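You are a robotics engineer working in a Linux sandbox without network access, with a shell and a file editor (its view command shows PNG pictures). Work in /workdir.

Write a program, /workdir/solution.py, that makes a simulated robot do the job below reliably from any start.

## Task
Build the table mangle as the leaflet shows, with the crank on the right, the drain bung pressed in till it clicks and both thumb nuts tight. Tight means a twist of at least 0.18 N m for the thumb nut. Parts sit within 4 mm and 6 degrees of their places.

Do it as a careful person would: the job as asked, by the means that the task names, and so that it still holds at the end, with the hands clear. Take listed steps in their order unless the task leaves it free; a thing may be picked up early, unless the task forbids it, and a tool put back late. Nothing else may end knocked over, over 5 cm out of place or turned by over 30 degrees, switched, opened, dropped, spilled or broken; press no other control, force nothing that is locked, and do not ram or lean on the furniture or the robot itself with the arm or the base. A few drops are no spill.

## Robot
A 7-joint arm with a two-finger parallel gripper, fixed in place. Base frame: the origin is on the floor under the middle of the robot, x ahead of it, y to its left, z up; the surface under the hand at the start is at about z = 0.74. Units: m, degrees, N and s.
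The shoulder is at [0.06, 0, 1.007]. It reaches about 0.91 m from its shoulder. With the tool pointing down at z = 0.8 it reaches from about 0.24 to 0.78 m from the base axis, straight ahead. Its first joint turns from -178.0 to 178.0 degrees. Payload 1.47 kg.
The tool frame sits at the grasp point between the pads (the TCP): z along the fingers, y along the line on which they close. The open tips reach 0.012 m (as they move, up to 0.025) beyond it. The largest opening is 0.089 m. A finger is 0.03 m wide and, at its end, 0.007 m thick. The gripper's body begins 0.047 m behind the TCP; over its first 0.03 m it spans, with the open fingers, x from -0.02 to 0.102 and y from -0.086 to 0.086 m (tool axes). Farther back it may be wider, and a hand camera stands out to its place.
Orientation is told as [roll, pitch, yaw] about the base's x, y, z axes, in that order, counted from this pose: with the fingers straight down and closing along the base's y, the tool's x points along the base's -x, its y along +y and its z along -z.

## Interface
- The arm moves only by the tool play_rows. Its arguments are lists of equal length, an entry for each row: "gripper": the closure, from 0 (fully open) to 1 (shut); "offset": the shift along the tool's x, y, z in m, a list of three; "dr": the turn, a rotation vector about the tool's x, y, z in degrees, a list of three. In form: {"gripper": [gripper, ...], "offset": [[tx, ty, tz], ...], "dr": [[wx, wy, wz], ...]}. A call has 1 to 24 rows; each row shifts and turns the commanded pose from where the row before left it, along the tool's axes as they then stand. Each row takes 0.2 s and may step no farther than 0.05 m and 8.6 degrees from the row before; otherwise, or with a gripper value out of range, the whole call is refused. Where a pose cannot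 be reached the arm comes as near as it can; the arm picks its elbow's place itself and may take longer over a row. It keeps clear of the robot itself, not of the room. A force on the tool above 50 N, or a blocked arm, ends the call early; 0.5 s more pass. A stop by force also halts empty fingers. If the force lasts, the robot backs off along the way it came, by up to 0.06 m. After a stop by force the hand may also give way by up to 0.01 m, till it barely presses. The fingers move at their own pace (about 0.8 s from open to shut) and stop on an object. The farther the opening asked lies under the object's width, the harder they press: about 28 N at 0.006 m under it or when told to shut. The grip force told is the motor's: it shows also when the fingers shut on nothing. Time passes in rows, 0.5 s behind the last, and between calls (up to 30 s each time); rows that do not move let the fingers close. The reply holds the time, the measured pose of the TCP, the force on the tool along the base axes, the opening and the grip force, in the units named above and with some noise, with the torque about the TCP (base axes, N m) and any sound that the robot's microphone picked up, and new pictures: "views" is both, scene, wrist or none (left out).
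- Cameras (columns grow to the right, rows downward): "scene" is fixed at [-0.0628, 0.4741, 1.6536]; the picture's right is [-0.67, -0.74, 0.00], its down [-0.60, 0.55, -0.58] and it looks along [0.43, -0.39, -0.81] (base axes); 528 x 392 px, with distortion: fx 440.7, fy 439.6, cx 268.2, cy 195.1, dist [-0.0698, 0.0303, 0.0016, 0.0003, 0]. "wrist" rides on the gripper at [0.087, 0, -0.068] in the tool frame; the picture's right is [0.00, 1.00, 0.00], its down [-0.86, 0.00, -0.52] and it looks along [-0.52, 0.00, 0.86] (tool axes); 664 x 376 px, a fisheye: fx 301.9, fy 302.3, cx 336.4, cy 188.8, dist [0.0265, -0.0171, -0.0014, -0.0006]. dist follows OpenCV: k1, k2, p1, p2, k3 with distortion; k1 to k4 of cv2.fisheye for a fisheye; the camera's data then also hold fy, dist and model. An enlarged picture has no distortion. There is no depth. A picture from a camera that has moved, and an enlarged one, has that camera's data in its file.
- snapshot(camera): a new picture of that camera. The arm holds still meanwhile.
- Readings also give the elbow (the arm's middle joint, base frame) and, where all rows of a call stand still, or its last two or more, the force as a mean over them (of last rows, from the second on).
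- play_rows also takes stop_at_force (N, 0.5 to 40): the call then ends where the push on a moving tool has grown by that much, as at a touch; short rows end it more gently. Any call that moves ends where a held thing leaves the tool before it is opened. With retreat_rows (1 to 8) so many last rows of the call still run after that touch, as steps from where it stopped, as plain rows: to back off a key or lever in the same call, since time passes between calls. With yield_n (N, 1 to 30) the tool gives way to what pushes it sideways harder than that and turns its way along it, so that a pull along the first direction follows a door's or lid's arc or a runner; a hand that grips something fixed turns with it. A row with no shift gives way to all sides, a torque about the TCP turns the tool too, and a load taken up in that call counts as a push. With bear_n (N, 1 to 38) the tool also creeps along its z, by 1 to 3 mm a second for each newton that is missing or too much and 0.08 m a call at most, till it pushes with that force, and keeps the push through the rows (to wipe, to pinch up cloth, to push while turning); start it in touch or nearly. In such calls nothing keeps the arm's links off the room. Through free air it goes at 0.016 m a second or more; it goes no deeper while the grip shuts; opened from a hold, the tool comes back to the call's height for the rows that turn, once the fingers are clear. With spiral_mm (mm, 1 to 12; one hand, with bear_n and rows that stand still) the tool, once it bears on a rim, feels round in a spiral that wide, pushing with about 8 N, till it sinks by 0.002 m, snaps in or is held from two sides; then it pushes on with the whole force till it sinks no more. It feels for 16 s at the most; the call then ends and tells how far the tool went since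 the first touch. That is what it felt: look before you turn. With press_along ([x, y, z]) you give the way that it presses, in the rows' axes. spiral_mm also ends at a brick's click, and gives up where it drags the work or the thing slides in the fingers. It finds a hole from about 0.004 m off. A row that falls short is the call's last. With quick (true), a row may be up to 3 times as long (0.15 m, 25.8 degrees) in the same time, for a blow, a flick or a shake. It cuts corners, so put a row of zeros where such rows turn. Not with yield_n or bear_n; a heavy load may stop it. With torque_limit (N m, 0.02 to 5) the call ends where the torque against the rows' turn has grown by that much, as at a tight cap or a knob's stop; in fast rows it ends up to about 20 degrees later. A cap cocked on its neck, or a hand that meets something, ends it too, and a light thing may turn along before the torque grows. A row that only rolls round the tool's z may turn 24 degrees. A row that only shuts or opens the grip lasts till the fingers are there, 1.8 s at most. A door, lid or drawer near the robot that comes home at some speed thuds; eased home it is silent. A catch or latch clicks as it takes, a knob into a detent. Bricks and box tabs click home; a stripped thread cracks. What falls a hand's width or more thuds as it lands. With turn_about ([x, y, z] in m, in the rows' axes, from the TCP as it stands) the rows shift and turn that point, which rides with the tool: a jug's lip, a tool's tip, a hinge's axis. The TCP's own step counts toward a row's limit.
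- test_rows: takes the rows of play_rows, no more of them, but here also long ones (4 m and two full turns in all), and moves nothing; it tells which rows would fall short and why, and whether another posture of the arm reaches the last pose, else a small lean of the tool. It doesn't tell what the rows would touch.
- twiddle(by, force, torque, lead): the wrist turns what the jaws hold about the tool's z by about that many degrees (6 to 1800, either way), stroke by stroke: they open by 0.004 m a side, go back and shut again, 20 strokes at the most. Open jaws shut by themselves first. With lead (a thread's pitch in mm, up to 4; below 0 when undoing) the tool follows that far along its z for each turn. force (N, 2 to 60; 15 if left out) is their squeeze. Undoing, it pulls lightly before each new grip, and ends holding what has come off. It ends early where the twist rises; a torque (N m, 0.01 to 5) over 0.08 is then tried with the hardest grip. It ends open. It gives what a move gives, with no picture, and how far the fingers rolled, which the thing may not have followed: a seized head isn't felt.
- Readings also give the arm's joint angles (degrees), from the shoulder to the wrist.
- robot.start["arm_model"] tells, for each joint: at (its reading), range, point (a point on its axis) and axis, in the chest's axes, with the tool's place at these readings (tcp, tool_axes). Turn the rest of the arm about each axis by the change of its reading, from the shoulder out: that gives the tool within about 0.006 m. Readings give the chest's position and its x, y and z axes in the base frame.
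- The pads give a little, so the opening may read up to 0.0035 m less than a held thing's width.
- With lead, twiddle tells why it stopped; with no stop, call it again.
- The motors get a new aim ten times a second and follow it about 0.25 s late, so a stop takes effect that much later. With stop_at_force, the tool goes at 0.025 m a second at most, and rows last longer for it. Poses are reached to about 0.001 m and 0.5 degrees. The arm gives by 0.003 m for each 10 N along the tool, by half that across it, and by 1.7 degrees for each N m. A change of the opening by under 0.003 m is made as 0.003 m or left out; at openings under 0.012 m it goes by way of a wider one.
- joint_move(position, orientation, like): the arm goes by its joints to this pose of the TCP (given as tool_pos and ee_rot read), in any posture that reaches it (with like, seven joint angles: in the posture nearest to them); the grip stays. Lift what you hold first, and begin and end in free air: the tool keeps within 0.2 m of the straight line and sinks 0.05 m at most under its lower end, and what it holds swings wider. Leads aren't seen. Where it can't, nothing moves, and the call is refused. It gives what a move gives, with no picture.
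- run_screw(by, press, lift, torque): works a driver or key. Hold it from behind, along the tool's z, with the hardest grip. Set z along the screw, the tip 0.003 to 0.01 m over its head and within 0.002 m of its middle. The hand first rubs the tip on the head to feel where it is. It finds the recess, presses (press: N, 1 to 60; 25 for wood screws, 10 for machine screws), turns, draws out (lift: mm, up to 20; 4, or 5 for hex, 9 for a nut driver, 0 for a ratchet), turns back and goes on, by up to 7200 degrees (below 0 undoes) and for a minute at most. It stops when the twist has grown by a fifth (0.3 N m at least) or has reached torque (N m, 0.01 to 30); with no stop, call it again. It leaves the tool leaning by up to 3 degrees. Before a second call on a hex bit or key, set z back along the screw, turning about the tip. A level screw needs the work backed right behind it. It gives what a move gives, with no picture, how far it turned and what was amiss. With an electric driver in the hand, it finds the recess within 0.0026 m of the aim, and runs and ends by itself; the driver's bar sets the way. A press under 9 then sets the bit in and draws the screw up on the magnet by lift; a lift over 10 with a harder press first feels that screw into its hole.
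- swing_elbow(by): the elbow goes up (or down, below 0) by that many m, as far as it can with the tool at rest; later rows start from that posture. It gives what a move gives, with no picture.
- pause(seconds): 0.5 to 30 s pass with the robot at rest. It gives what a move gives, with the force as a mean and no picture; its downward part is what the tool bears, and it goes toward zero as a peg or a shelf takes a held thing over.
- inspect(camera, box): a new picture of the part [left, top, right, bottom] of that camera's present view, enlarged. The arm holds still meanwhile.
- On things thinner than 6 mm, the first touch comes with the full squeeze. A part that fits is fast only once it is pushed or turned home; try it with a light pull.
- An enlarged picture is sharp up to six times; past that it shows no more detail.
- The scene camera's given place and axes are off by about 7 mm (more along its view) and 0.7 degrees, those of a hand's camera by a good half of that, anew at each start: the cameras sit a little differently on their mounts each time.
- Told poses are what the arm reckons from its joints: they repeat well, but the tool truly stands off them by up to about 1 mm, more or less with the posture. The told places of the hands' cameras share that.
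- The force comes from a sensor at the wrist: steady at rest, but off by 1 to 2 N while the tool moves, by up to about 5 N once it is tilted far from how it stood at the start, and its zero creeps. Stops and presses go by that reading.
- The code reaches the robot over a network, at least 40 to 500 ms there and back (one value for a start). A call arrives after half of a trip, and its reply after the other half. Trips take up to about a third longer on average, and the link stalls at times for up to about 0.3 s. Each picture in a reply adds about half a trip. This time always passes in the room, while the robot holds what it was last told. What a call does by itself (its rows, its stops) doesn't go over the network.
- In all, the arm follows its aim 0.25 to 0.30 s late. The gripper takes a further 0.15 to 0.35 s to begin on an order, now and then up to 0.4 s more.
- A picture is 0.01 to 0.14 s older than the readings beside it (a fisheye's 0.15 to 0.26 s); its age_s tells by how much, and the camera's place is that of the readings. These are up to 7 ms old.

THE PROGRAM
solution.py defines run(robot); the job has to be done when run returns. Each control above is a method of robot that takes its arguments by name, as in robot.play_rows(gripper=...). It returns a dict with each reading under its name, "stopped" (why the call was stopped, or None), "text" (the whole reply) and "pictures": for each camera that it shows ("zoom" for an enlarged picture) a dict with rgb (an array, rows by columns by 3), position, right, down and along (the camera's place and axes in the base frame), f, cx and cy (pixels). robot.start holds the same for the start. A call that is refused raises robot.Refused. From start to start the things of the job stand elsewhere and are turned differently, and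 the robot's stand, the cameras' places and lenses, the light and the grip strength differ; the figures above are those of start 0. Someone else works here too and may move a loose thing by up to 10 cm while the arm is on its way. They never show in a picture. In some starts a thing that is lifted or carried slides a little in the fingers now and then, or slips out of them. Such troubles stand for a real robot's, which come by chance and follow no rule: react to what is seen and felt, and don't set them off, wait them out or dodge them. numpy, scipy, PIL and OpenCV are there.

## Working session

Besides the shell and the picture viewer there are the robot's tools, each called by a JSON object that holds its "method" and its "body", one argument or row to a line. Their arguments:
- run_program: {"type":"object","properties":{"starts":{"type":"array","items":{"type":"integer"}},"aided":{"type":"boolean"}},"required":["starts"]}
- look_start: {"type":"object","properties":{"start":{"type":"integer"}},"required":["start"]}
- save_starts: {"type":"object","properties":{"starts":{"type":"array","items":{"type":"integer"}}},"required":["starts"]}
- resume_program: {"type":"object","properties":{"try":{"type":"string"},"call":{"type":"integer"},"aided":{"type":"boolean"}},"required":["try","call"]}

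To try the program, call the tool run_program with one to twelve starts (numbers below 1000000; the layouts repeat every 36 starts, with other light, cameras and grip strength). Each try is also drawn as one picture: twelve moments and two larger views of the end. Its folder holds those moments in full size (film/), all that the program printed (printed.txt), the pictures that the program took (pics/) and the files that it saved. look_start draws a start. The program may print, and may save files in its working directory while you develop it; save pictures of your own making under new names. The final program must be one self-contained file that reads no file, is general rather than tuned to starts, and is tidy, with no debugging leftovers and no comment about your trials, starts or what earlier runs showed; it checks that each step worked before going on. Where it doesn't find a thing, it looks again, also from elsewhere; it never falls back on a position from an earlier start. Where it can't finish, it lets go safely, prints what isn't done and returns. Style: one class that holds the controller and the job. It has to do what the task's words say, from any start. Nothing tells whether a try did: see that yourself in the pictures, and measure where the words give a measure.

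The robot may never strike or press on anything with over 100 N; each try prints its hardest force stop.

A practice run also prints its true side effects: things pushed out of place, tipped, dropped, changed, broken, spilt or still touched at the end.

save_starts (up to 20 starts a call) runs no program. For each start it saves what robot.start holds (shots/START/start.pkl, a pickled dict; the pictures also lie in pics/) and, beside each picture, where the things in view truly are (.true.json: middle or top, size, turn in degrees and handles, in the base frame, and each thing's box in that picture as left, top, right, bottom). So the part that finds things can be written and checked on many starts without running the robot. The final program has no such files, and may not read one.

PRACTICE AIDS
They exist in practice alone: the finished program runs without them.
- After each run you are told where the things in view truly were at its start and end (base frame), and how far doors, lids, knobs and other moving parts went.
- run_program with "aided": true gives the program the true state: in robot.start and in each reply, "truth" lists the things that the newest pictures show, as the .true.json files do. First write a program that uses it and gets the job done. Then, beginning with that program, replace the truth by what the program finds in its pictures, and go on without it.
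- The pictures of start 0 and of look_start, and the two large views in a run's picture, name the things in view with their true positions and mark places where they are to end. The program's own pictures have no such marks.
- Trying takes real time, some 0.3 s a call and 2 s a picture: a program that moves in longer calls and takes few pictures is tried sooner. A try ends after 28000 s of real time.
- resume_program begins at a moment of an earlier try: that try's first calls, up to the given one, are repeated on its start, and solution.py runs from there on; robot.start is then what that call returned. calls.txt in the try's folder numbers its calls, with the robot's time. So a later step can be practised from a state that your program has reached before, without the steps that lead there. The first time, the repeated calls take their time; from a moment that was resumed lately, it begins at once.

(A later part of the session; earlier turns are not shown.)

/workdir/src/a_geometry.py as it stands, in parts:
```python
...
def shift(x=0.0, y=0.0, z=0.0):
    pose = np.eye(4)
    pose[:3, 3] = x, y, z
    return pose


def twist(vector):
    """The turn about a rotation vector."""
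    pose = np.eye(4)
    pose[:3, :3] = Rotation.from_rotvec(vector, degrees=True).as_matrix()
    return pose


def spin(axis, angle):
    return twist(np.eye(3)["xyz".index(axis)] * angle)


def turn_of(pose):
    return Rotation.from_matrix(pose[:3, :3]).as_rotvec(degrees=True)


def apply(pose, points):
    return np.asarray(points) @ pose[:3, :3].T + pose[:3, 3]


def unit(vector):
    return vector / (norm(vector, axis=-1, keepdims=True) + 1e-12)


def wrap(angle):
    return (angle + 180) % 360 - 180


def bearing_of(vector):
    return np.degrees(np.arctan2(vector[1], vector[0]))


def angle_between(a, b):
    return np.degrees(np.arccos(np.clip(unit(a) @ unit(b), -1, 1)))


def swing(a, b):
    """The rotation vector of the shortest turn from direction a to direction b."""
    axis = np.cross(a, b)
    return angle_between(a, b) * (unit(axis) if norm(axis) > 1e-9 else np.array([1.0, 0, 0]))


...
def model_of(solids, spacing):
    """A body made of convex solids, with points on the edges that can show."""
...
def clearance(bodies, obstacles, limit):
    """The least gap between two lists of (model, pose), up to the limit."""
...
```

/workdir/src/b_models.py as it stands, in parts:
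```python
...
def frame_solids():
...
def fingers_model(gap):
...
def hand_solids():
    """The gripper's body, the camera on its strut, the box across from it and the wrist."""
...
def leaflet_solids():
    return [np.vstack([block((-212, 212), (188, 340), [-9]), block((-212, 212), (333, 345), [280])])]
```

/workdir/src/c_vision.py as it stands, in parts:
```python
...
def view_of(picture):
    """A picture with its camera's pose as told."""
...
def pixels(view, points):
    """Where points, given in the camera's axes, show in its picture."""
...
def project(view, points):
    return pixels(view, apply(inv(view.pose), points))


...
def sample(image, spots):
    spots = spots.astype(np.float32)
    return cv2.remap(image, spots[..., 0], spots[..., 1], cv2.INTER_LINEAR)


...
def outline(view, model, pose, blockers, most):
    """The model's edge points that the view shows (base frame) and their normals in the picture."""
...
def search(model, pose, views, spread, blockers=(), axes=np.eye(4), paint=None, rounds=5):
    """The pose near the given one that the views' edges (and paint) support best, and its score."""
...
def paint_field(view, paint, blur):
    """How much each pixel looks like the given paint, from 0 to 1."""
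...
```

```bash
cd /workdir/src && cat > d_arm.py <<'EOF'

# ---------------------------------------------------------------- the arm's postures and ways

SHOULDER = np.array([60.0, 0.0, 1007.0])
UPPER_ARM, FOREARM = 297.7, 351.2
CAMERA_PLACE, CAMERA_AXIS = np.array([87.0, 0.0, -68.0]), np.array([-0.518, 0.0, 0.855])
READY_JOINTS = [0, -20, 0, 90, 0, 110, 0]


def posture(tool):
    """The wrist's place (from the shoulder), bend and roll for a tool pose, with the elbow up."""
    along = tool[:3, 2]
    flange = tool[:3, 3] - 247 * along - SHOULDER
    forearm = unit(flange * [1, 1, 0] - 100 * UP)
    for _ in range(5):
        outward = unit(forearm - (forearm @ along) * along)
        wrist = flange - 76 * outward
        span = norm(wrist)
        fold = np.arccos(np.clip((span ** 2 + FOREARM ** 2 - UPPER_ARM ** 2) / (2 * span * FOREARM), -1, 1))
        pitch = np.arcsin(wrist[2] / span) - fold - np.radians(12.75)
        forearm = np.cos(pitch) * unit(wrist * [1, 1, 0]) + np.sin(pitch) * UP
    return wrist, angle_between(forearm, along), angle_between(outward, tool[:3, 0])


def strain(tool):
    """0 for a tool pose that the arm takes with ease, 1 at the edge of what it can take."""
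    wrist, bend, roll = posture(tool)
    span, out = norm(wrist), wrist @ unit(tool[:3, 3] * [1, 1, 0])
    return max(0, (span - 590) / 52, (200 - span) / 55, (170 - out) / 90,
               (roll - 100) / 60, (35 - bend) / 22, (bend - 135) / 30)


def within_reach(tool):
    """The tool pose, drawn toward the robot as far as the arm's length needs."""
    while norm(posture(tool)[0]) > 642 and norm(tool[:2, 3]) > 400:
        tool = shift(*-4 * unit(tool[:3, 3] * [1, 1, 0])) @ tool
    return tool


def hand_at(heading, lean=0.0):
    """Fingers down, the camera toward the heading; a positive lean lowers the camera."""
    return spin("z", heading) @ spin("y", lean) @ FINGERS_DOWN


def blend(start, goal, count):
    """Poses from start to goal that turn the hand the way round that the wrist allows."""
    leans = [swing(-UP, pose[:3, 2]) for pose in (start, goal)]
    headings = [bearing_of((twist(-lean) @ pose)[:3, 0]) for lean, pose in zip(leans, (start, goal))]
    azimuths = [bearing_of(pose[:3, 3]) for pose in (start, goal)]
    headings = [azimuth + wrap(heading - azimuth) for heading, azimuth in zip(headings, azimuths)]
    ends = np.array([[*pose[:3, 3], *lean, heading] for pose, lean, heading in zip((start, goal), leans, headings)])
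    return [shift(*row[:3]) @ twist(row[3:6]) @ hand_at(row[6]) for row in np.linspace(*ends, count)]


def lowest_point(bodies):
    return min(apply(pose, corners)[:, 2].min() for model, pose in bodies for corners in model.corners)

EOF
cat > e_class.py <<'EOF'

class MangleBuilder:
    """The controller and the job. A step that goes wrong raises RuntimeError and is tried again."""

    def __init__(self, robot):
        self.robot = robot
        self.read(robot.start)
        self.aim = self.tool
        self.opening = FULL_OPENING
        self.mount = np.eye(4)
        self.hand = model_of(hand_solids(), 3)
        self.frame_model = model_of(frame_solids(), 2)
        self.leaflet = model_of(leaflet_solids(), 6)
        self.frame = None
        self.parts = []
        self.held = None

    # ------------------------------------------------------------ moving

    def read(self, reply):
        self.reply = reply
        self.tool = shift(*np.array(reply["tool_pos"]) * 1000)
        self.tool[:3, :3] = Rotation.from_euler("xyz", reply["ee_rot"], degrees=True).as_matrix()
        self.tool = self.tool @ spin("y", 180)
        self.gap = reply["finger_gap"] * 1000
        self.force = np.array(reply.get("mean force", reply["ft_force"]))

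    def play(self, *poses, pace=45.0, still=0, **options):
        """Goes straight through the poses, pace mm a row; gives why it was stopped, if it was."""
        rows = []
        for pose in poses:
            change = inv(self.aim) @ pose
            turn = turn_of(change)
            count = int(np.ceil(max(norm(change[:3, 3]) / pace, norm(turn) / 8, 0.1)))
            rows += [(twist(-turn * k / count)[:3, :3] @ change[:3, 3] / count / 1000, turn / count)
                     for k in range(count)]
            self.aim = pose
        rows += [(np.zeros(3), np.zeros(3))] * still
        for first in range(0, len(rows), 24):
            batch = rows[first:first + 24]
            self.read(self.robot.play_rows(gripper=[1 - self.opening / FULL_OPENING] * len(batch),
                                           offset=[row[0].tolist() for row in batch],
                                           dr=[row[1].tolist() for row in batch], **options))
            if self.reply["stopped"]:
                self.aim = self.tool
                return self.reply["stopped"]
        return None

    def move(self, *poses, pace=45.0, still=0):
        """A move through free air, which has to arrive."""
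        stopped = self.play(*poses, pace=pace, still=still)
        miss = inv(self.aim) @ self.tool
        if stopped or norm(miss[:3, 3]) > 6 or norm(turn_of(miss)) > 3:
            self.aim = self.tool
            raise RuntimeError(stopped or "the arm fell short")

    def bodies(self, tool, gap=None):
        """The hand and what it holds, at a tool pose."""
        gap = self.gap if gap is None else gap
        load = [(self.held.kind.model, tool @ self.held.in_hand)] if self.held else []
        return [(self.hand, tool), (fingers_model(round(max(gap, 0))), tool), *load]

    def things(self, *but):
        """The frame and the parts whose places are known."""
        return [(self.frame_model, self.frame)] + [
            (part.kind.model, part.pose) for part in self.parts
            if part is not self.held and not any(part is other for other in but)]

    def obstacles(self, *but):
        return [*self.things(*but), (self.leaflet, self.frame)]

    def travel(self, goal, still=0):
        """Rises, crosses to the goal at the least height that is clear, and sinks to it."""
        start, obstacles = self.aim, self.obstacles()
        need = min(clearance(self.bodies(pose), obstacles, 25) for pose in (start, goal)) - 2
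        turn = norm(turn_of(inv(start) @ goal))
        count = 2 + int(max(norm(goal[:3, 3] - start[:3, 3]) / 40, turn / 7.5))
        level = blend(start, goal, count)
        under = [lowest_point(self.bodies(pose)) - BOARD_HEIGHT for pose in level]
        near = norm(goal[:2, 3] - start[:2, 3]) < 40 and turn < 30
        for height in (0, 100, 150, 225) if near else (100, 150, 225):
            way = [shift(z=max(0, height - low)) @ pose for pose, low in zip(level, under)]
            way = [*blend(start, way[0], 1 + int(max(0, height - under[0]) / 40))[1:-1], *way,
                   *blend(way[-1], goal, 1 + int(max(0, height - under[-1]) / 40))[1:-1]]
            way = [within_reach(pose) for pose in way]
            if all(clearance(self.bodies(pose), obstacles, need) >= need for pose in way):
                break
        self.move(*way, goal, pace=49, still=still)

    def get_ready(self, azimuth):
        """Brings the arm, high over the table, into its plain elbow-up posture."""
        self.play(shift(z=max(0, 1110 - self.tool[2, 3])) @ self.tool)
        place = apply(spin("z", azimuth), [0.4, 0, 1.11])
        self.read(self.robot.joint_move(position=place.tolist(), orientation=[0, 0, wrap(azimuth + 180)],
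                                        like=[azimuth, *READY_JOINTS[1:]]))
        self.aim = self.tool

    # ------------------------------------------------------------ looking

    def picture(self, point, radius):
        """An enlarged picture from the hand's camera of what is within the radius of the point."""
        local = apply(inv(self.tool @ self.camera), point)
        half = np.clip(self.wide.focal[0] * np.arctan(radius / norm(local)), 45, self.wide.size[1] / 2 - 1)
        spot = np.clip(pixels(self.wide, local), half, self.wide.size - half)
        box = [int(edge) for edge in (*(spot - half), *(spot + half))]
        view = view_of(self.robot.inspect(camera="wrist", box=box)["pictures"]["zoom"])
        view.pose = view.told @ self.mount
        view.fingers = [(fingers_model(round(max(self.gap, 0))), self.tool)]
        return view

    def look(self, point, turn=0.0, lean=-10.0, distance=330.0, radius=240.0):
        """Looks at a point from above, the camera turned by about that much from the far side."""
        choices = []
        for less, more in product((1, 0.75, 0.5), range(-30, 31, 10)):
            hand = hand_at(bearing_of(point) + turn * less, lean + more)
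            tool = shift(*point - apply(hand, CAMERA_PLACE + distance * CAMERA_AXIS)) @ hand
            tight = 30 - clearance(self.bodies(tool), self.obstacles(), 30)
            choices.append((60 * strain(tool) ** 2 + abs(more) + 40 * (1 - less) + 5 * tight, tool))
        self.travel(min(choices, key=lambda choice: choice[0])[1], still=3)
        return self.picture(point, radius)

    def spot_frame(self, view):
        """The frame's rough pose, its back away from the robot, from one wide picture."""
        spots = np.array(list(product(range(200, 900, 15), range(-600, 601, 15), [BOARD_HEIGHT + 13])))
        red = sample(paint_field(view, "red", 8), project(view, spots)[None])[0]
        guesses = []
        for _ in range(3):
            spot = spots[red.argmax()]
            red[norm(spots - spot, axis=1) < 80] = 0
            for turn in (-30, 0, 30):
                pose = shift(*spot[:2], BOARD_HEIGHT) @ spin("z", bearing_of(spot) - 90 + turn)
                guesses.append(search(self.frame_model, pose, [view], (50, 50, 0, 0, 0, 20), paint="red", rounds=6))
        return max(guesses, key=lambda guess: guess[1])

    def find_frame(self):
        """Finds the frame and, from several sides of it, the hand camera's mounting error."""
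        self.wide = view_of(self.robot.start["pictures"]["wrist"])
        self.camera = inv(self.tool) @ self.wide.told
        self.frame, score = self.spot_frame(view_of(self.robot.start["pictures"]["scene"]))
        self.get_ready(bearing_of(self.frame[:3, 3]))
        views = []
        for turn, lean in ((0, -20), (85, 0), (0, 5), (-85, 0)):
            views.append(self.look(apply(self.frame, [0, 0, 70]), turn, lean, 340))
            spread = (45, 45, 0, 0, 0, 5) if len(views) == 1 else (10, 10, 0, 0, 0, 2)
            self.frame, _ = search(self.frame_model, self.frame, views, spread, paint="red", rounds=6)
        found = fit(self.frame_model, self.frame, views, (10, 10, 0.5, 0, 0, 3), reaches=(16, 12, 9, 7, 5, 4, 3, 3),
                    mount_doubt=(4, 4, 4, 0.7, 0.7, 0.7))
        self.frame, self.mount = found.pose, inv(views[0].told) @ views[0].pose
        return found, views

EOF
cat > /workdir/dev/h_survey.py <<'EOF'

import pickle, time
def run(robot):
    b = MangleBuilder(robot); t=time.time()
    found, views = b.find_frame()
    print('frame', b.frame[:3,3].round(2), round(bearing_of(b.frame[:3,0]),2), round(found.support,2), 'mount', b.mount[:3,3].round(2), turn_of(b.mount).round(2), round(time.time()-t))
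    truth={}
    for x,turn in ((270,0),(270,-70),(270,70),(-270,0),(-270,70),(-270,-70)):
        views.append(b.look(apply(b.frame,[x,20,10]),turn,-10,330))
        print(x,turn,b.reply['joint angles'],round(strain(b.tool),2),round(time.time()-t))
    pickle.dump(dict(frame=b.frame,mount=b.mount,views=[dict(told=v.told,tool=v.fingers[0][1]) for v in views]),open('survey.pkl','wb'))
EOF
cat > /workdir/dev/build.sh <<'EOF'
#!/bin/bash
# usage: build.sh harness.py  (no argument: the final program)
cd /workdir; cat src/[a-y]_*.py > dev/core.py
if [ -n "$1" ]; then cat dev/core.py dev/$1 > solution.py; else cat dev/core.py src/z_run.py > solution.py; fi
python3 -m py_compile solution.py && python3 -m pyflakes solution.py 2>/dev/null | head; wc -l solution.py
EOF
chmod +x /workdir/dev/build.sh; /workdir/dev/build.sh h_survey.py
```

```text
696 solution.py
```

{"method": "run_program", "body": {
  "starts": [16,32]
}}

```text
start 16: the program ran to its end; ended at 49 s after 22 calls; force stops 0; side effects: none; picture: runs/010_start16/film.png
truly, at the start (base frame, m): drip pan middle [0.28, 0.32, 0.759], turned -90.0 degrees; crank roller middle [0.269, -0.222, 0.771], turned 0.0 degrees; plain roller middle [0.4, 0.3, 0.776], turned 0.0 degrees; bronze bearing middle [0.48, -0.133, 0.762], turned -1.0 degrees; pressure block middle [0.375, -0.27, 0.765], turned -90.0 degrees; pressure spring middle [0.377, -0.122, 0.76], turned 50.0 degrees; bronze bearing middle [0.375, -0.21, 0.762], turned -90.0 degrees; pressure block middle [0.375, -0.33, 0.765], turned -90.0 degrees; pressure spring middle [0.337, -0.29, 0.76], turned 16.0 degrees; top bar middle [0.48, 0.305, 0.763], turned -90.0 degrees; splash guard middle [0.515, -0.24, 0.779], turned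 -90.0 degrees; thumb nut middle [0.445, -0.233, 0.757], turned 88.0 degrees; thumb nut middle [0.445, -0.33, 0.757], turned -90.0 degrees; drain bung middle [0.241, 0.051, 0.757], turned 120.0 degrees
truly, at the end (base frame, m): drip pan middle [0.28, 0.32, 0.759], turned -90.0 degrees; crank roller middle [0.269, -0.222, 0.771], turned 0.0 degrees; plain roller middle [0.4, 0.3, 0.776], turned 0.0 degrees; bronze bearing middle [0.48, -0.133, 0.762], turned -1.0 degrees; pressure block middle [0.375, -0.27, 0.765], turned -90.0 degrees; pressure spring middle [0.377, -0.122, 0.76], turned 50.0 degrees; bronze bearing middle [0.375, -0.21, 0.762], turned -90.0 degrees; pressure block middle [0.375, -0.33, 0.765], turned -90.0 degrees; pressure spring middle [0.337, -0.29, 0.76], turned 16.0 degrees; top bar middle [0.48, 0.305, 0.763], turned -90.0 degrees; splash guard middle [0.515, -0.24, 0.779], turned -90.0 degrees; thumb nut middle [0.445, -0.233, 0.757], turned 88.0 degrees; thumb nut middle [0.445, -0.33, 0.757], turned -90.0 degrees; drain bung middle [0.241, 0.051, 0.757], turned 120.0 degrees; mangle frame middle [0.364, 0.03, 0.846], turned -90.0 degrees; mangle board middle [0.38, 0.03, 0.751], turned -90.0 degrees
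frame [359.45  29.31 749.04] -89.82 0.88 mount [-2.07  1.63  1.43] [ 0.05 -0.09  0.23] 19
270 0 [-0.8, -15.1, -33.7, 130.0, -9.9, 52.8, 3.2] 0 23
270 -70 [-13.6, -14.3, -22.9, 129.0, -16.6, 61.1, 74.0] 0 27
270 70 [14.8, -19.8, -45.9, 129.3, -5.4, 60.9, -65.1] 0 32
-270 0 [32.1, -5.8, 10.8, 123.2, 0.2, 52.2, 4.2] 0 37
-270 70 [36.7, -6.5, 7.6, 122.6, 11.4, 59.8, -69.7] 0 41
-270 -70 [24.9, -7.0, 16.3, 122.5, -8.5, 61.3, 76.6] 0 46

start 32: the program ran to its end; ended at 53 s after 22 calls; force stops 0; side effects: none; picture: runs/010_start32/film.png
truly, at the start (base frame, m): drip pan middle [0.48, 0.22, 0.759], turned -90.0 degrees; crank roller middle [0.469, -0.322, 0.771], turned 0.0 degrees; plain roller middle [0.6, 0.2, 0.776], turned 0.0 degrees; bronze bearing middle [0.575, -0.25, 0.762], turned -90.0 degrees; pressure block middle [0.598, -0.373, 0.765], turned -144.0 degrees; pressure spring middle [0.676, -0.25, 0.76], turned 106.0 degrees; bronze bearing middle [0.593, -0.3, 0.762], turned -41.0 degrees; pressure block middle [0.575, -0.43, 0.765], turned -90.0 degrees; pressure spring middle [0.69, -0.31, 0.76], turned 73.0 degrees; top bar middle [0.68, 0.205, 0.763], turned -90.0 degrees; splash guard middle [0.715, -0.34, 0.779], turned -90.0 degrees; thumb nut middle [0.645, -0.37, 0.757], turned -90.0 degrees; thumb nut middle [0.645, -0.43, 0.757], turned -90.0 degrees; drain bung middle [0.448, 0.013, 0.757], turned 161.0 degrees; mangle frame middle [0.564, -0.07, 0.846], turned -90.0 degrees; mangle board middle [0.58, -0.07, 0.751], turned -90.0 degrees
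truly, at the end (base frame, m): drip pan middle [0.48, 0.22, 0.759], turned -90.0 degrees; crank roller middle [0.469, -0.322, 0.771], turned 0.0 degrees; plain roller middle [0.6, 0.2, 0.776], turned 0.0 degrees; bronze bearing middle [0.575, -0.25, 0.762], turned -90.0 degrees; pressure block middle [0.598, -0.373, 0.765], turned -144.0 degrees; pressure spring middle [0.676, -0.25, 0.76], turned 106.0 degrees; bronze bearing middle [0.593, -0.3, 0.762], turned -41.0 degrees; pressure block middle [0.575, -0.43, 0.765], turned -90.0 degrees; pressure spring middle [0.69, -0.31, 0.76], turned 73.0 degrees; top bar middle [0.68, 0.205, 0.763], turned -90.0 degrees; splash guard middle [0.715, -0.34, 0.779], turned -90.0 degrees; thumb nut middle [0.645, -0.37, 0.757], turned -90.0 degrees; thumb nut middle [0.645, -0.43, 0.757], turned -90.0 degrees; drain bung middle [0.448, 0.013, 0.757], turned 161.0 degrees; mangle frame middle [0.564, -0.07, 0.846], turned -90.0 degrees; mangle leaflet middle [0.826, -0.043, 0.883], turned -90.0 degrees
frame [560.31 -70.03 749.09] -89.69 0.87 mount [1.04 1.7  4.92] [ 0.17  0.16 -0.01] 21
270 0 [-23.6, 32.4, -14.0, 73.3, 9.3, 65.3, -7.2] 0 25
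270 -70 [-13.6, 33.8, -29.5, 73.6, 7.5, 71.6, 60.3] 0 29
270 70 [-33.0, 30.8, 0.5, 73.5, 9.8, 72.7, -74.7] 0 35
-270 0 [8.4, 17.9, 14.4, 94.4, -5.2, 58.3, 5.3] 0 40
-270 70 [-0.3, 18.3, 25.9, 93.9, 1.6, 65.4, -65.3] 0 44
-270 -70 [16.6, 16.4, 4.1, 94.2, -11.5, 66.3, 76.1] 0 49
```

```bash
cd /workdir && python3 - <<'EOF'
s=open('src/e_class.py').read()
s=s.replace('''        for turn, lean in ((0, -20), (85, 0), (0, 5), (-85, 0)):
            views.append(self.look(apply(self.frame, [0, 0, 70]), turn, lean, 340))''','''        for x, turn, lean in ((0, 0, -20), (-30, 85, 0), (-120, 0, 0), (120, 0, 0), (30, -85, 0)):
            views.append(self.look(apply(self.frame, [x, 0, 70]), turn, lean, 340))''')
open('src/e_class.py','w').write(s)
EOF
cat > /workdir/dev/h_survey.py <<'EOF'

import pickle, time
def run(robot):
    b = MangleBuilder(robot); t=time.time()
    found, views = b.find_frame()
    print('frame', b.frame[:3,3].round(2), round(bearing_of(b.frame[:3,0]),2), round(found.support,2), 'mount', b.mount[:3,3].round(2), turn_of(b.mount).round(2))
    for x,turn in ((270,0),(270,-70),(270,70),(-270,0),(-270,70),(-270,-70)):
        views.append(b.look(apply(b.frame,[x,20,10]),turn,-10,330))
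    b.look(apply(b.frame,[-100,-100,0]),0,0,330)
    gaps=[88.8]*len(views)
    for gap,r in ((88.8,70),(56,55),(30,40),(0,30)):
        b.opening=gap; b.play(b.aim); b.play(still=4)
        views.append(b.picture(apply(b.tool,[0,0,5]),r)); gaps.append(b.gap)
    pickle.dump(dict(frame=b.frame,mount=b.mount,views=[dict(told=v.told,tool=v.fingers[0][1],gap=g) for v,g in zip(views,gaps)]),open('survey.pkl','wb'))
EOF
/workdir/dev/build.sh h_survey.py
```

```text
699 solution.py
```

{"method": "run_program", "body": {
  "starts": [3,8,9,10,11,28,33]
}}

```text
start 3: the program ran to its end; ended at 70 s after 38 calls; force stops 0; side effects: none; picture: runs/011_start3/film.png
truly, at the start (base frame, m): drip pan middle [0.035, 0.481, 0.759], turned 128.0 degrees; crank roller middle [0.418, 0.104, 0.771], turned 45.0 degrees; plain roller middle [0.141, 0.566, 0.776], turned 45.0 degrees; bronze bearing middle [0.502, 0.338, 0.762], turned -51.0 degrees; pressure block middle [0.527, 0.145, 0.765], turned -45.0 degrees; pressure spring middle [0.502, 0.25, 0.76], turned -3.0 degrees; bronze bearing middle [0.566, 0.11, 0.762], turned -66.0 degrees; pressure block middle [0.599, 0.148, 0.765], turned 41.0 degrees; pressure spring middle [0.542, 0.074, 0.76], turned -47.0 degrees; top bar middle [0.229, 0.598, 0.763], turned 138.0 degrees; splash guard middle [0.605, 0.265, 0.779], turned -45.0 degrees; thumb nut middle [0.581, 0.233, 0.757], turned 13.0 degrees; thumb nut middle [0.634, 0.189, 0.757], turned -34.0 degrees; drain bung middle [0.104, 0.345, 0.757], turned 91.0 degrees; mangle leaflet middle [0.491, 0.534, 0.883], turned -45.0 degrees; mangle frame middle [0.307, 0.349, 0.846], turned -45.0 degrees
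truly, at the end (base frame, m): drip pan middle [0.035, 0.481, 0.759], turned 128.0 degrees; crank roller middle [0.418, 0.104, 0.771], turned 45.0 degrees; plain roller middle [0.141, 0.566, 0.776], turned 45.0 degrees; bronze bearing middle [0.502, 0.338, 0.762], turned -51.0 degrees; pressure block middle [0.527, 0.145, 0.765], turned -45.0 degrees; pressure spring middle [0.502, 0.25, 0.76], turned -3.0 degrees; bronze bearing middle [0.566, 0.11, 0.762], turned -66.0 degrees; pressure block middle [0.599, 0.148, 0.765], turned 41.0 degrees; pressure spring middle [0.542, 0.074, 0.76], turned -47.0 degrees; top bar middle [0.229, 0.598, 0.763], turned 138.0 degrees; splash guard middle [0.605, 0.265, 0.779], turned -45.0 degrees; thumb nut middle [0.581, 0.233, 0.757], turned 13.0 degrees; thumb nut middle [0.634, 0.189, 0.757], turned -34.0 degrees; drain bung middle [0.104, 0.345, 0.757], turned 91.0 degrees; mangle frame middle [0.307, 0.349, 0.846], turned -45.0 degrees; mangle board middle [0.318, 0.361, 0.751], turned -45.0 degrees
frame [303.78 347.55 749.02] -44.94 0.84 mount [ 4.85 -2.96  2.2 ] [ 0.19 -0.05 -0.06]

start 8: the program ran to its end; ended at 68 s after 38 calls; force stops 0; side effects: wr frame is still touched; picture: runs/011_start8/film.png
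truly, at the start (base frame, m): drip pan middle [0.184, 0.424, 0.759], turned -45.0 degrees; crank roller middle [0.559, 0.034, 0.771], turned 45.0 degrees; plain roller middle [0.283, 0.495, 0.776], turned 38.0 degrees; bronze bearing middle [0.559, 0.154, 0.762], turned -36.0 degrees; pressure block middle [0.667, 0.058, 0.765], turned 148.0 degrees; pressure spring middle [0.634, 0.229, 0.76], turned 115.0 degrees; bronze bearing middle [0.655, 0.13, 0.762], turned -40.0 degrees; pressure block middle [0.711, 0.032, 0.765], turned -45.0 degrees; pressure spring middle [0.675, 0.166, 0.76], turned -45.0 degrees; top bar middle [0.336, 0.555, 0.763], turned -45.0 degrees; splash guard middle [0.746, 0.195, 0.779], turned -45.0 degrees; thumb nut middle [0.718, 0.124, 0.757], turned -45.0 degrees; thumb nut middle [0.773, 0.108, 0.757], turned -100.0 degrees; drain bung middle [0.254, 0.318, 0.762], turned -45.0 degrees; mangle frame middle [0.448, 0.279, 0.846], turned -45.0 degrees; mangle board middle [0.46, 0.29, 0.751], turned -45.0 degrees
truly, at the end (base frame, m): drip pan middle [0.184, 0.424, 0.759], turned -45.0 degrees; crank roller middle [0.559, 0.034, 0.771], turned 45.0 degrees; plain roller middle [0.283, 0.495, 0.776], turned 47.0 degrees; bronze bearing middle [0.559, 0.154, 0.762], turned -36.0 degrees; pressure block middle [0.668, 0.058, 0.765], turned 148.0 degrees; pressure spring middle [0.634, 0.228, 0.76], turned 115.0 degrees; bronze bearing middle [0.655, 0.13, 0.762], turned -40.0 degrees; pressure block middle [0.711, 0.032, 0.765], turned -45.0 degrees; pressure spring middle [0.675, 0.166, 0.76], turned -45.0 degrees; top bar middle [0.336, 0.555, 0.763], turned -45.0 degrees; splash guard middle [0.746, 0.195, 0.779], turned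 -45.0 degrees; thumb nut middle [0.718, 0.124, 0.757], turned -45.0 degrees; thumb nut middle [0.773, 0.108, 0.757], turned -100.0 degrees; drain bung middle [0.255, 0.318, 0.762], turned -45.0 degrees; mangle frame middle [0.448, 0.279, 0.846], turned -45.0 degrees; mangle board middle [0.46, 0.29, 0.751], turned -45.0 degrees
frame [444.44 275.9  749.21] -44.87 0.83 mount [ 2.56 -0.73 12.56] [-0.04  0.05  0.16]

start 9: the program ran to its end; ended at 69 s after 38 calls; force stops 0; side effects: none; picture: runs/011_start9/film.png
truly, at the start (base frame, m): drip pan middle [0.042, 0.566, 0.759], turned -45.0 degrees; crank roller middle [0.418, 0.175, 0.771], turned 45.0 degrees; plain roller middle [0.141, 0.636, 0.776], turned 45.0 degrees; bronze bearing middle [0.417, 0.296, 0.762], turned -88.0 degrees; pressure block middle [0.573, 0.212, 0.765], turned -9.0 degrees; pressure spring middle [0.532, 0.358, 0.76], turned 45.0 degrees; bronze bearing middle [0.455, 0.255, 0.762], turned 12.0 degrees; pressure block middle [0.548, 0.158, 0.765], turned -109.0 degrees; pressure spring middle [0.491, 0.305, 0.76], turned 94.0 degrees; top bar middle [0.28, 0.611, 0.76], turned 135.0 degrees; splash guard middle [0.605, 0.336, 0.779], turned -45.0 degrees; thumb nut middle [0.592, 0.298, 0.757], turned -41.0 degrees; thumb nut middle [0.629, 0.233, 0.757], turned 12.0 degrees; drain bung middle [0.205, 0.34, 0.757], turned -125.0 degrees; mangle frame middle [0.307, 0.42, 0.846], turned -45.0 degrees; mangle board middle [0.318, 0.431, 0.751], turned -45.0 degrees
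truly, at the end (base frame, m): drip pan middle [0.042, 0.566, 0.759], turned -45.0 degrees; crank roller middle [0.418, 0.175, 0.771], turned 45.0 degrees; plain roller middle [0.141, 0.636, 0.776], turned 45.0 degrees; bronze bearing middle [0.417, 0.296, 0.762], turned -88.0 degrees; pressure block middle [0.573, 0.212, 0.765], turned -9.0 degrees; pressure spring middle [0.532, 0.358, 0.76], turned 45.0 degrees; bronze bearing middle [0.455, 0.255, 0.762], turned 12.0 degrees; pressure block middle [0.548, 0.158, 0.765], turned -109.0 degrees; pressure spring middle [0.491, 0.305, 0.76], turned 94.0 degrees; top bar middle [0.28, 0.611, 0.76], turned 135.0 degrees; splash guard middle [0.605, 0.336, 0.779], turned -45.0 degrees; thumb nut middle [0.592, 0.298, 0.757], turned -41.0 degrees; thumb nut middle [0.629, 0.233, 0.757], turned 12.0 degrees; drain bung middle [0.205, 0.34, 0.757], turned -125.0 degrees; mangle frame middle [0.307, 0.42, 0.846], turned -45.0 degrees; mangle board middle [0.318, 0.431, 0.751], turned -45.0 degrees
frame [305.01 416.84 748.93] -44.79 0.75 mount [ 3.94  0.2  -5.52] [ 0.06 -0.04  0.14]

start 10: the program ran to its end; ended at 76 s after 38 calls; force stops 0; side effects: none; picture: runs/011_start10/film.png
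truly, at the start (base frame, m): drip pan middle [0.341, 0.381, 0.759], turned -74.0 degrees; crank roller middle [0.319, -0.172, 0.771], turned 0.0 degrees; plain roller middle [0.45, 0.35, 0.776], turned 0.0 degrees; bronze bearing middle [0.393, -0.109, 0.762], turned 96.0 degrees; pressure block middle [0.425, -0.22, 0.765], turned -90.0 degrees; pressure spring middle [0.575, -0.296, 0.76], turned 99.0 degrees; bronze bearing middle [0.425, -0.16, 0.762], turned -90.0 degrees; pressure block middle [0.406, -0.277, 0.765], turned 33.0 degrees; pressure spring middle [0.537, -0.234, 0.76], turned 60.0 degrees; top bar middle [0.53, 0.355, 0.763], turned -90.0 degrees; splash guard middle [0.565, -0.19, 0.779], turned -90.0 degrees; thumb nut middle [0.495, -0.22, 0.757], turned -90.0 degrees; thumb nut middle [0.495, -0.28, 0.757], turned -90.0 degrees; drain bung middle [0.287, 0.236, 0.757], turned 70.0 degrees; mangle frame middle [0.414, 0.08, 0.846], turned -90.0 degrees; mangle board middle [0.43, 0.08, 0.751], turned -90.0 degrees
truly, at the end (base frame, m): drip pan middle [0.341, 0.381, 0.759], turned -74.0 degrees; crank roller middle [0.319, -0.172, 0.771], turned 0.0 degrees; plain roller middle [0.45, 0.35, 0.776], turned 0.0 degrees; bronze bearing middle [0.393, -0.109, 0.762], turned 96.0 degrees; pressure block middle [0.425, -0.22, 0.765], turned -90.0 degrees; pressure spring middle [0.575, -0.296, 0.76], turned 99.0 degrees; bronze bearing middle [0.425, -0.16, 0.762], turned -90.0 degrees; pressure block middle [0.406, -0.277, 0.765], turned 33.0 degrees; pressure spring middle [0.537, -0.234, 0.76], turned 60.0 degrees; top bar middle [0.53, 0.355, 0.763], turned -90.0 degrees; splash guard middle [0.565, -0.19, 0.779], turned -90.0 degrees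; thumb nut middle [0.495, -0.22, 0.757], turned -90.0 degrees; thumb nut middle [0.495, -0.28, 0.757], turned -90.0 degrees; drain bung middle [0.287, 0.236, 0.757], turned 70.0 degrees; mangle frame middle [0.414, 0.08, 0.846], turned -90.0 degrees; mangle board middle [0.43, 0.08, 0.751], turned -90.0 degrees
frame [410.89  80.79 749.07] -90.04 0.85 mount [ 4.41 -2.26  3.2 ] [-0.09  0.03 -0.48]

start 11: the program ran to its end; ended at 65 s after 38 calls; force stops 0; side effects: wr frame is still touched; picture: runs/011_start11/film.png
truly, at the start (base frame, m): drip pan middle [0.46, -0.148, 0.759], turned -135.0 degrees; crank roller middle [0.069, -0.524, 0.771], turned -45.0 degrees; plain roller middle [0.53, -0.247, 0.776], turned -52.0 degrees; bronze bearing middle [0.194, -0.548, 0.762], turned -135.0 degrees; pressure block middle [0.112, -0.655, 0.765], turned 61.0 degrees; pressure spring middle [0.244, -0.598, 0.76], turned -135.0 degrees; bronze bearing middle [0.132, -0.597, 0.762], turned -72.0 degrees; pressure block middle [0.056, -0.667, 0.765], turned 147.0 degrees; pressure spring middle [0.079, -0.699, 0.76], turned -100.0 degrees; top bar middle [0.59, -0.301, 0.763], turned -135.0 degrees; splash guard middle [0.23, -0.711, 0.779], turned -135.0 degrees; thumb nut middle [0.181, -0.679, 0.757], turned 153.0 degrees; thumb nut middle [0.137, -0.75, 0.757], turned 34.0 degrees; drain bung middle [0.354, -0.219, 0.762], turned -135.0 degrees; orange t-shirt middle [0.705, -0.031, 0.777], its own corners (two of the hem, then the upper outer ends) [[0.652, -0.091, 0.746], [0.697, -0.034, 0.746], [0.809, -0.066, 0.746], [0.612, -0.016, 0.746]], the middle of its top edge [0.781, 0.012, 0.75], 20% lying open; dryer basket middle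 [0.709, -0.04, 0.785], turned -45.0 degrees
truly, at the end (base frame, m): drip pan middle [0.46, -0.148, 0.759], turned -135.0 degrees; crank roller middle [0.069, -0.524, 0.771], turned -45.0 degrees; plain roller middle [0.53, -0.247, 0.776], turned -44.0 degrees; bronze bearing middle [0.194, -0.548, 0.762], turned -135.0 degrees; pressure block middle [0.112, -0.655, 0.765], turned 61.0 degrees; pressure spring middle [0.244, -0.598, 0.76], turned -135.0 degrees; bronze bearing middle [0.132, -0.597, 0.762], turned -72.0 degrees; pressure block middle [0.056, -0.667, 0.765], turned 147.0 degrees; pressure spring middle [0.079, -0.699, 0.76], turned -100.0 degrees; top bar middle [0.59, -0.301, 0.763], turned -135.0 degrees; splash guard middle [0.23, -0.711, 0.779], turned -135.0 degrees; thumb nut middle [0.181, -0.679, 0.757], turned 153.0 degrees; thumb nut middle [0.137, -0.75, 0.757], turned 34.0 degrees; drain bung middle [0.354, -0.219, 0.762], turned -135.0 degrees; mangle frame middle [0.314, -0.413, 0.846], turned -135.0 degrees; mangle board middle [0.325, -0.424, 0.751], turned -135.0 degrees
frame [ 311.52 -411.01  748.89] -134.85 0.82 mount [ 2.9   0.77 -2.43] [-0.02  0.15  0.05]

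start 28: the program ran to its end; ended at 66 s after 38 calls; force stops 0; side effects: none; picture: runs/011_start28/film.png
truly, at the start (base frame, m): drip pan middle [0.48, 0.32, 0.759], turned -90.0 degrees; crank roller middle [0.469, -0.222, 0.771], turned 0.0 degrees; plain roller middle [0.6, 0.3, 0.776], turned 0.0 degrees; bronze bearing middle [0.548, -0.134, 0.762], turned 53.0 degrees; pressure block middle [0.575, -0.27, 0.765], turned -90.0 degrees; pressure spring middle [0.703, -0.353, 0.76], turned -128.0 degrees; bronze bearing middle [0.544, -0.212, 0.762], turned -44.0 degrees; pressure block middle [0.581, -0.314, 0.765], turned 65.0 degrees; pressure spring middle [0.616, -0.214, 0.76], turned -105.0 degrees; top bar middle [0.7, 0.012, 0.755], turned -86.0 degrees; splash guard middle [0.715, -0.24, 0.779], turned -90.0 degrees; thumb nut middle [0.66, -0.231, 0.757], turned -170.0 degrees; thumb nut middle [0.645, -0.33, 0.757], turned -90.0 degrees; drain bung middle [0.441, 0.133, 0.757], turned 69.0 degrees; mangle frame middle [0.564, 0.03, 0.846], turned -90.0 degrees; mangle board middle [0.58, 0.03, 0.751], turned -90.0 degrees
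truly, at the end (base frame, m): drip pan middle [0.48, 0.32, 0.759], turned -90.0 degrees; crank roller middle [0.469, -0.222, 0.771], turned 0.0 degrees; plain roller middle [0.6, 0.3, 0.776], turned 0.0 degrees; bronze bearing middle [0.548, -0.134, 0.762], turned 53.0 degrees; pressure block middle [0.575, -0.27, 0.765], turned -90.0 degrees; pressure spring middle [0.703, -0.353, 0.76], turned -128.0 degrees; bronze bearing middle [0.544, -0.212, 0.762], turned -44.0 degrees; pressure block middle [0.581, -0.314, 0.765], turned 65.0 degrees; pressure spring middle [0.616, -0.214, 0.76], turned -105.0 degrees; top bar middle [0.7, 0.012, 0.755], turned -86.0 degrees; splash guard middle [0.715, -0.24, 0.779], turned -90.0 degrees; thumb nut middle [0.66, -0.231, 0.757], turned -170.0 degrees; thumb nut middle [0.645, -0.33, 0.757], turned -90.0 degrees; drain bung middle [0.441, 0.133, 0.757], turned 69.0 degrees; mangle frame middle [0.564, 0.03, 0.846], turned -90.0 degrees; mangle board middle [0.58, 0.03, 0.751], turned -90.0 degrees
frame [559.45  29.89 748.87] -90.07 0.85 mount [-1.7  -1.24 -7.83] [ 0.51 -0.1  -0.26]

start 33: the program ran to its end; ended at 70 s after 38 calls; force stops 0; side effects: wr frame is still touched; picture: runs/011_start33/film.png
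truly, at the start (base frame, m): drip pan middle [0.364, 0.301, 0.759], turned -92.0 degrees; crank roller middle [0.319, -0.272, 0.771], turned 0.0 degrees; plain roller middle [0.45, 0.25, 0.776], turned 0.0 degrees; bronze bearing middle [0.409, -0.214, 0.762], turned 37.0 degrees; pressure block middle [0.415, -0.338, 0.765], turned -179.0 degrees; pressure spring middle [0.508, -0.228, 0.76], turned 135.0 degrees; bronze bearing middle [0.425, -0.26, 0.762], turned -90.0 degrees; pressure block middle [0.415, -0.383, 0.765], turned -167.0 degrees; pressure spring middle [0.477, -0.3, 0.76], turned 152.0 degrees; top bar middle [0.53, 0.255, 0.763], turned -90.0 degrees; splash guard middle [0.565, -0.29, 0.779], turned -90.0 degrees; thumb nut middle [0.524, -0.333, 0.757], turned -117.0 degrees; thumb nut middle [0.469, -0.366, 0.757], turned 47.0 degrees; drain bung middle [0.308, 0.009, 0.757], turned 176.0 degrees; mangle frame middle [0.414, -0.02, 0.846], turned -90.0 degrees; mangle board middle [0.43, -0.02, 0.751], turned -90.0 degrees
truly, at the end (base frame, m): drip pan middle [0.364, 0.301, 0.759], turned -92.0 degrees; crank roller middle [0.319, -0.272, 0.771], turned 0.0 degrees; plain roller middle [0.45, 0.25, 0.776], turned -1.0 degrees; bronze bearing middle [0.409, -0.214, 0.762], turned 37.0 degrees; pressure block middle [0.415, -0.338, 0.765], turned -179.0 degrees; pressure spring middle [0.508, -0.228, 0.76], turned 135.0 degrees; bronze bearing middle [0.425, -0.26, 0.762], turned -90.0 degrees; pressure block middle [0.415, -0.383, 0.765], turned -167.0 degrees; pressure spring middle [0.477, -0.3, 0.76], turned 152.0 degrees; top bar middle [0.53, 0.255, 0.763], turned -90.0 degrees; splash guard middle [0.565, -0.29, 0.779], turned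 -90.0 degrees; thumb nut middle [0.524, -0.333, 0.757], turned -117.0 degrees; thumb nut middle [0.469, -0.366, 0.757], turned 47.0 degrees; drain bung middle [0.308, 0.009, 0.758], turned 176.0 degrees; mangle frame middle [0.414, -0.017, 0.85], turned -90.0 degrees; mangle board middle [0.43, -0.02, 0.751], turned -90.0 degrees
frame [410.16 -19.52 749.02] -89.98 0.8 mount [0.48 1.05 2.34] [-0.09 -0.27 -0.02]
```

```bash
cd /workdir/dev; cat > lab.py <<'EOF'
import sys,time,pickle,json,glob,os
exec(''.join(open(f).read() for f in sorted(glob.glob('/workdir/src/[a-y]_*.py'))))
def pic(p):
    d=json.load(open(p+'.json'));d['rgb']=cv2.imread(p+'.png')[...,::-1].copy();v=view_of(d);v.rgb=d['rgb'];return v
def survey(d):
    S=pickle.load(open(d+'/survey.pkl','rb'));V=[pic(f[:-4]) for f in sorted(glob.glob(d+'/pics/*zoom.png'))]
    for v,s in zip(V,S['views']):
        v.pose=v.told@S['mount'];v.tool=s['tool'];v.gap=s.get('gap',88.8);v.fingers=[(fingers_model(round(max(v.gap,0))),v.tool)]
    return S,V
def draw(v,items,blockers=(),im=None,col=(0,255,0),gamma=1):
    if im is None: im=(255*(v.rgb[...,::-1]/255)**gamma).astype(np.uint8).copy()
    for m,T in items:
        P,_=outline(v,m,T,blockers,3000)
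        for u in project(v,P): cv2.circle(im,tuple(int(round(a*16)) for a in u),10,col,-1,cv2.LINE_AA,4)
    return im
def sheet(ims,cols=3,size=None,path='/tmp/a.png',flip=False):
    if size: ims=[cv2.resize(i,(size,size),interpolation=cv2.INTER_AREA) for i in ims]
    if flip: ims=[i[::-1,::-1] for i in ims]
    while len(ims)%cols: ims.append(np.zeros_like(ims[0]))
    cv2.imwrite(path,np.vstack([np.hstack(ims[i:i+cols]) for i in range(0,len(ims),cols)]))
EOF
python3 -c "
from lab import *
out=[]
for d in ('011_start3','011_start28'):
    S,V=survey('/workdir/runs/'+d)
    for v in V[-4:]:
        f=v.fingers;v.fingers=[];out.append(draw(v,f,gamma=0.55));print(v.gap)
sheet(out,4,500)"
```

```text
56.099999999999994
29.9
0.0Traceback (most recent call last):
  File "<string>", line 7, in <module>
    f=v.fingers;v.fingers=[];out.append(draw(v,f,gamma=0.55));print(v.gap)
                                                                    ^^^^^
AttributeError: 'types.SimpleNamespace' object has no attribute 'gap'
```

View /tmp/a.png

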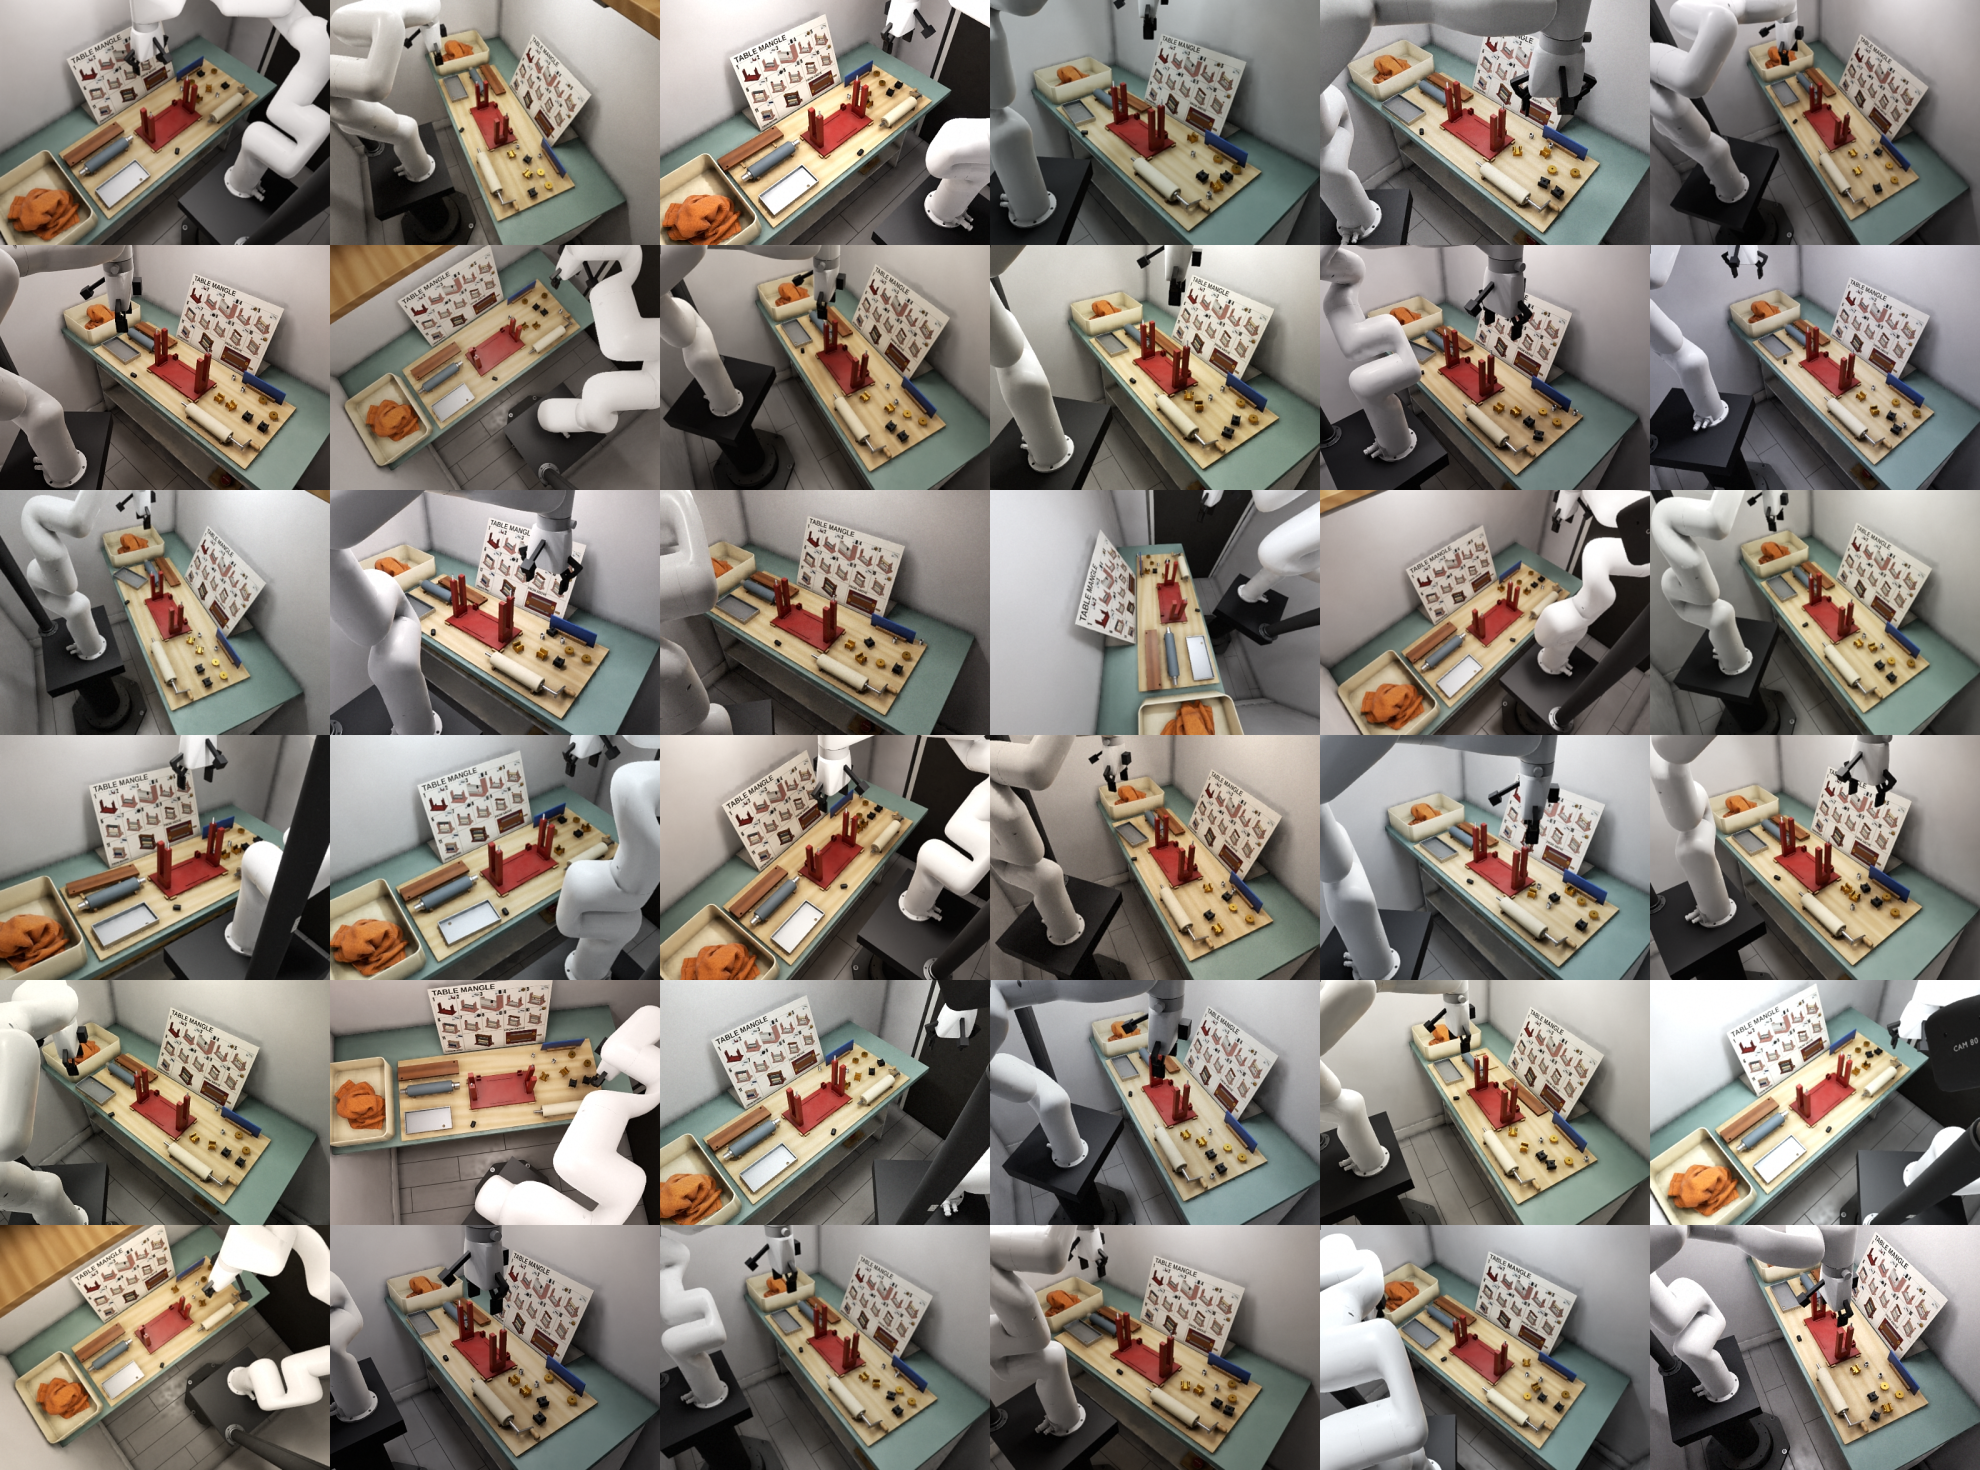

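```bash
cd /workdir/dev; sed -i "s|    for v,s in zip(V,S\['views'\]):|    if len(V)>len(S['views']): del V[11]\n    for v,s in zip(V,S['views']):|" lab.py; python3 -c "
from lab import *
out=[]
for d in ('011_start3','011_start28'):
    S,V=survey('/workdir/runs/'+d)
    for v in V[-4:]:
        f=v.fingers;v.fingers=[];out.append(draw(v,f,gamma=0.55))
sheet(out,4,450,path='/tmp/b.png')"
```

```text
(no output)
```

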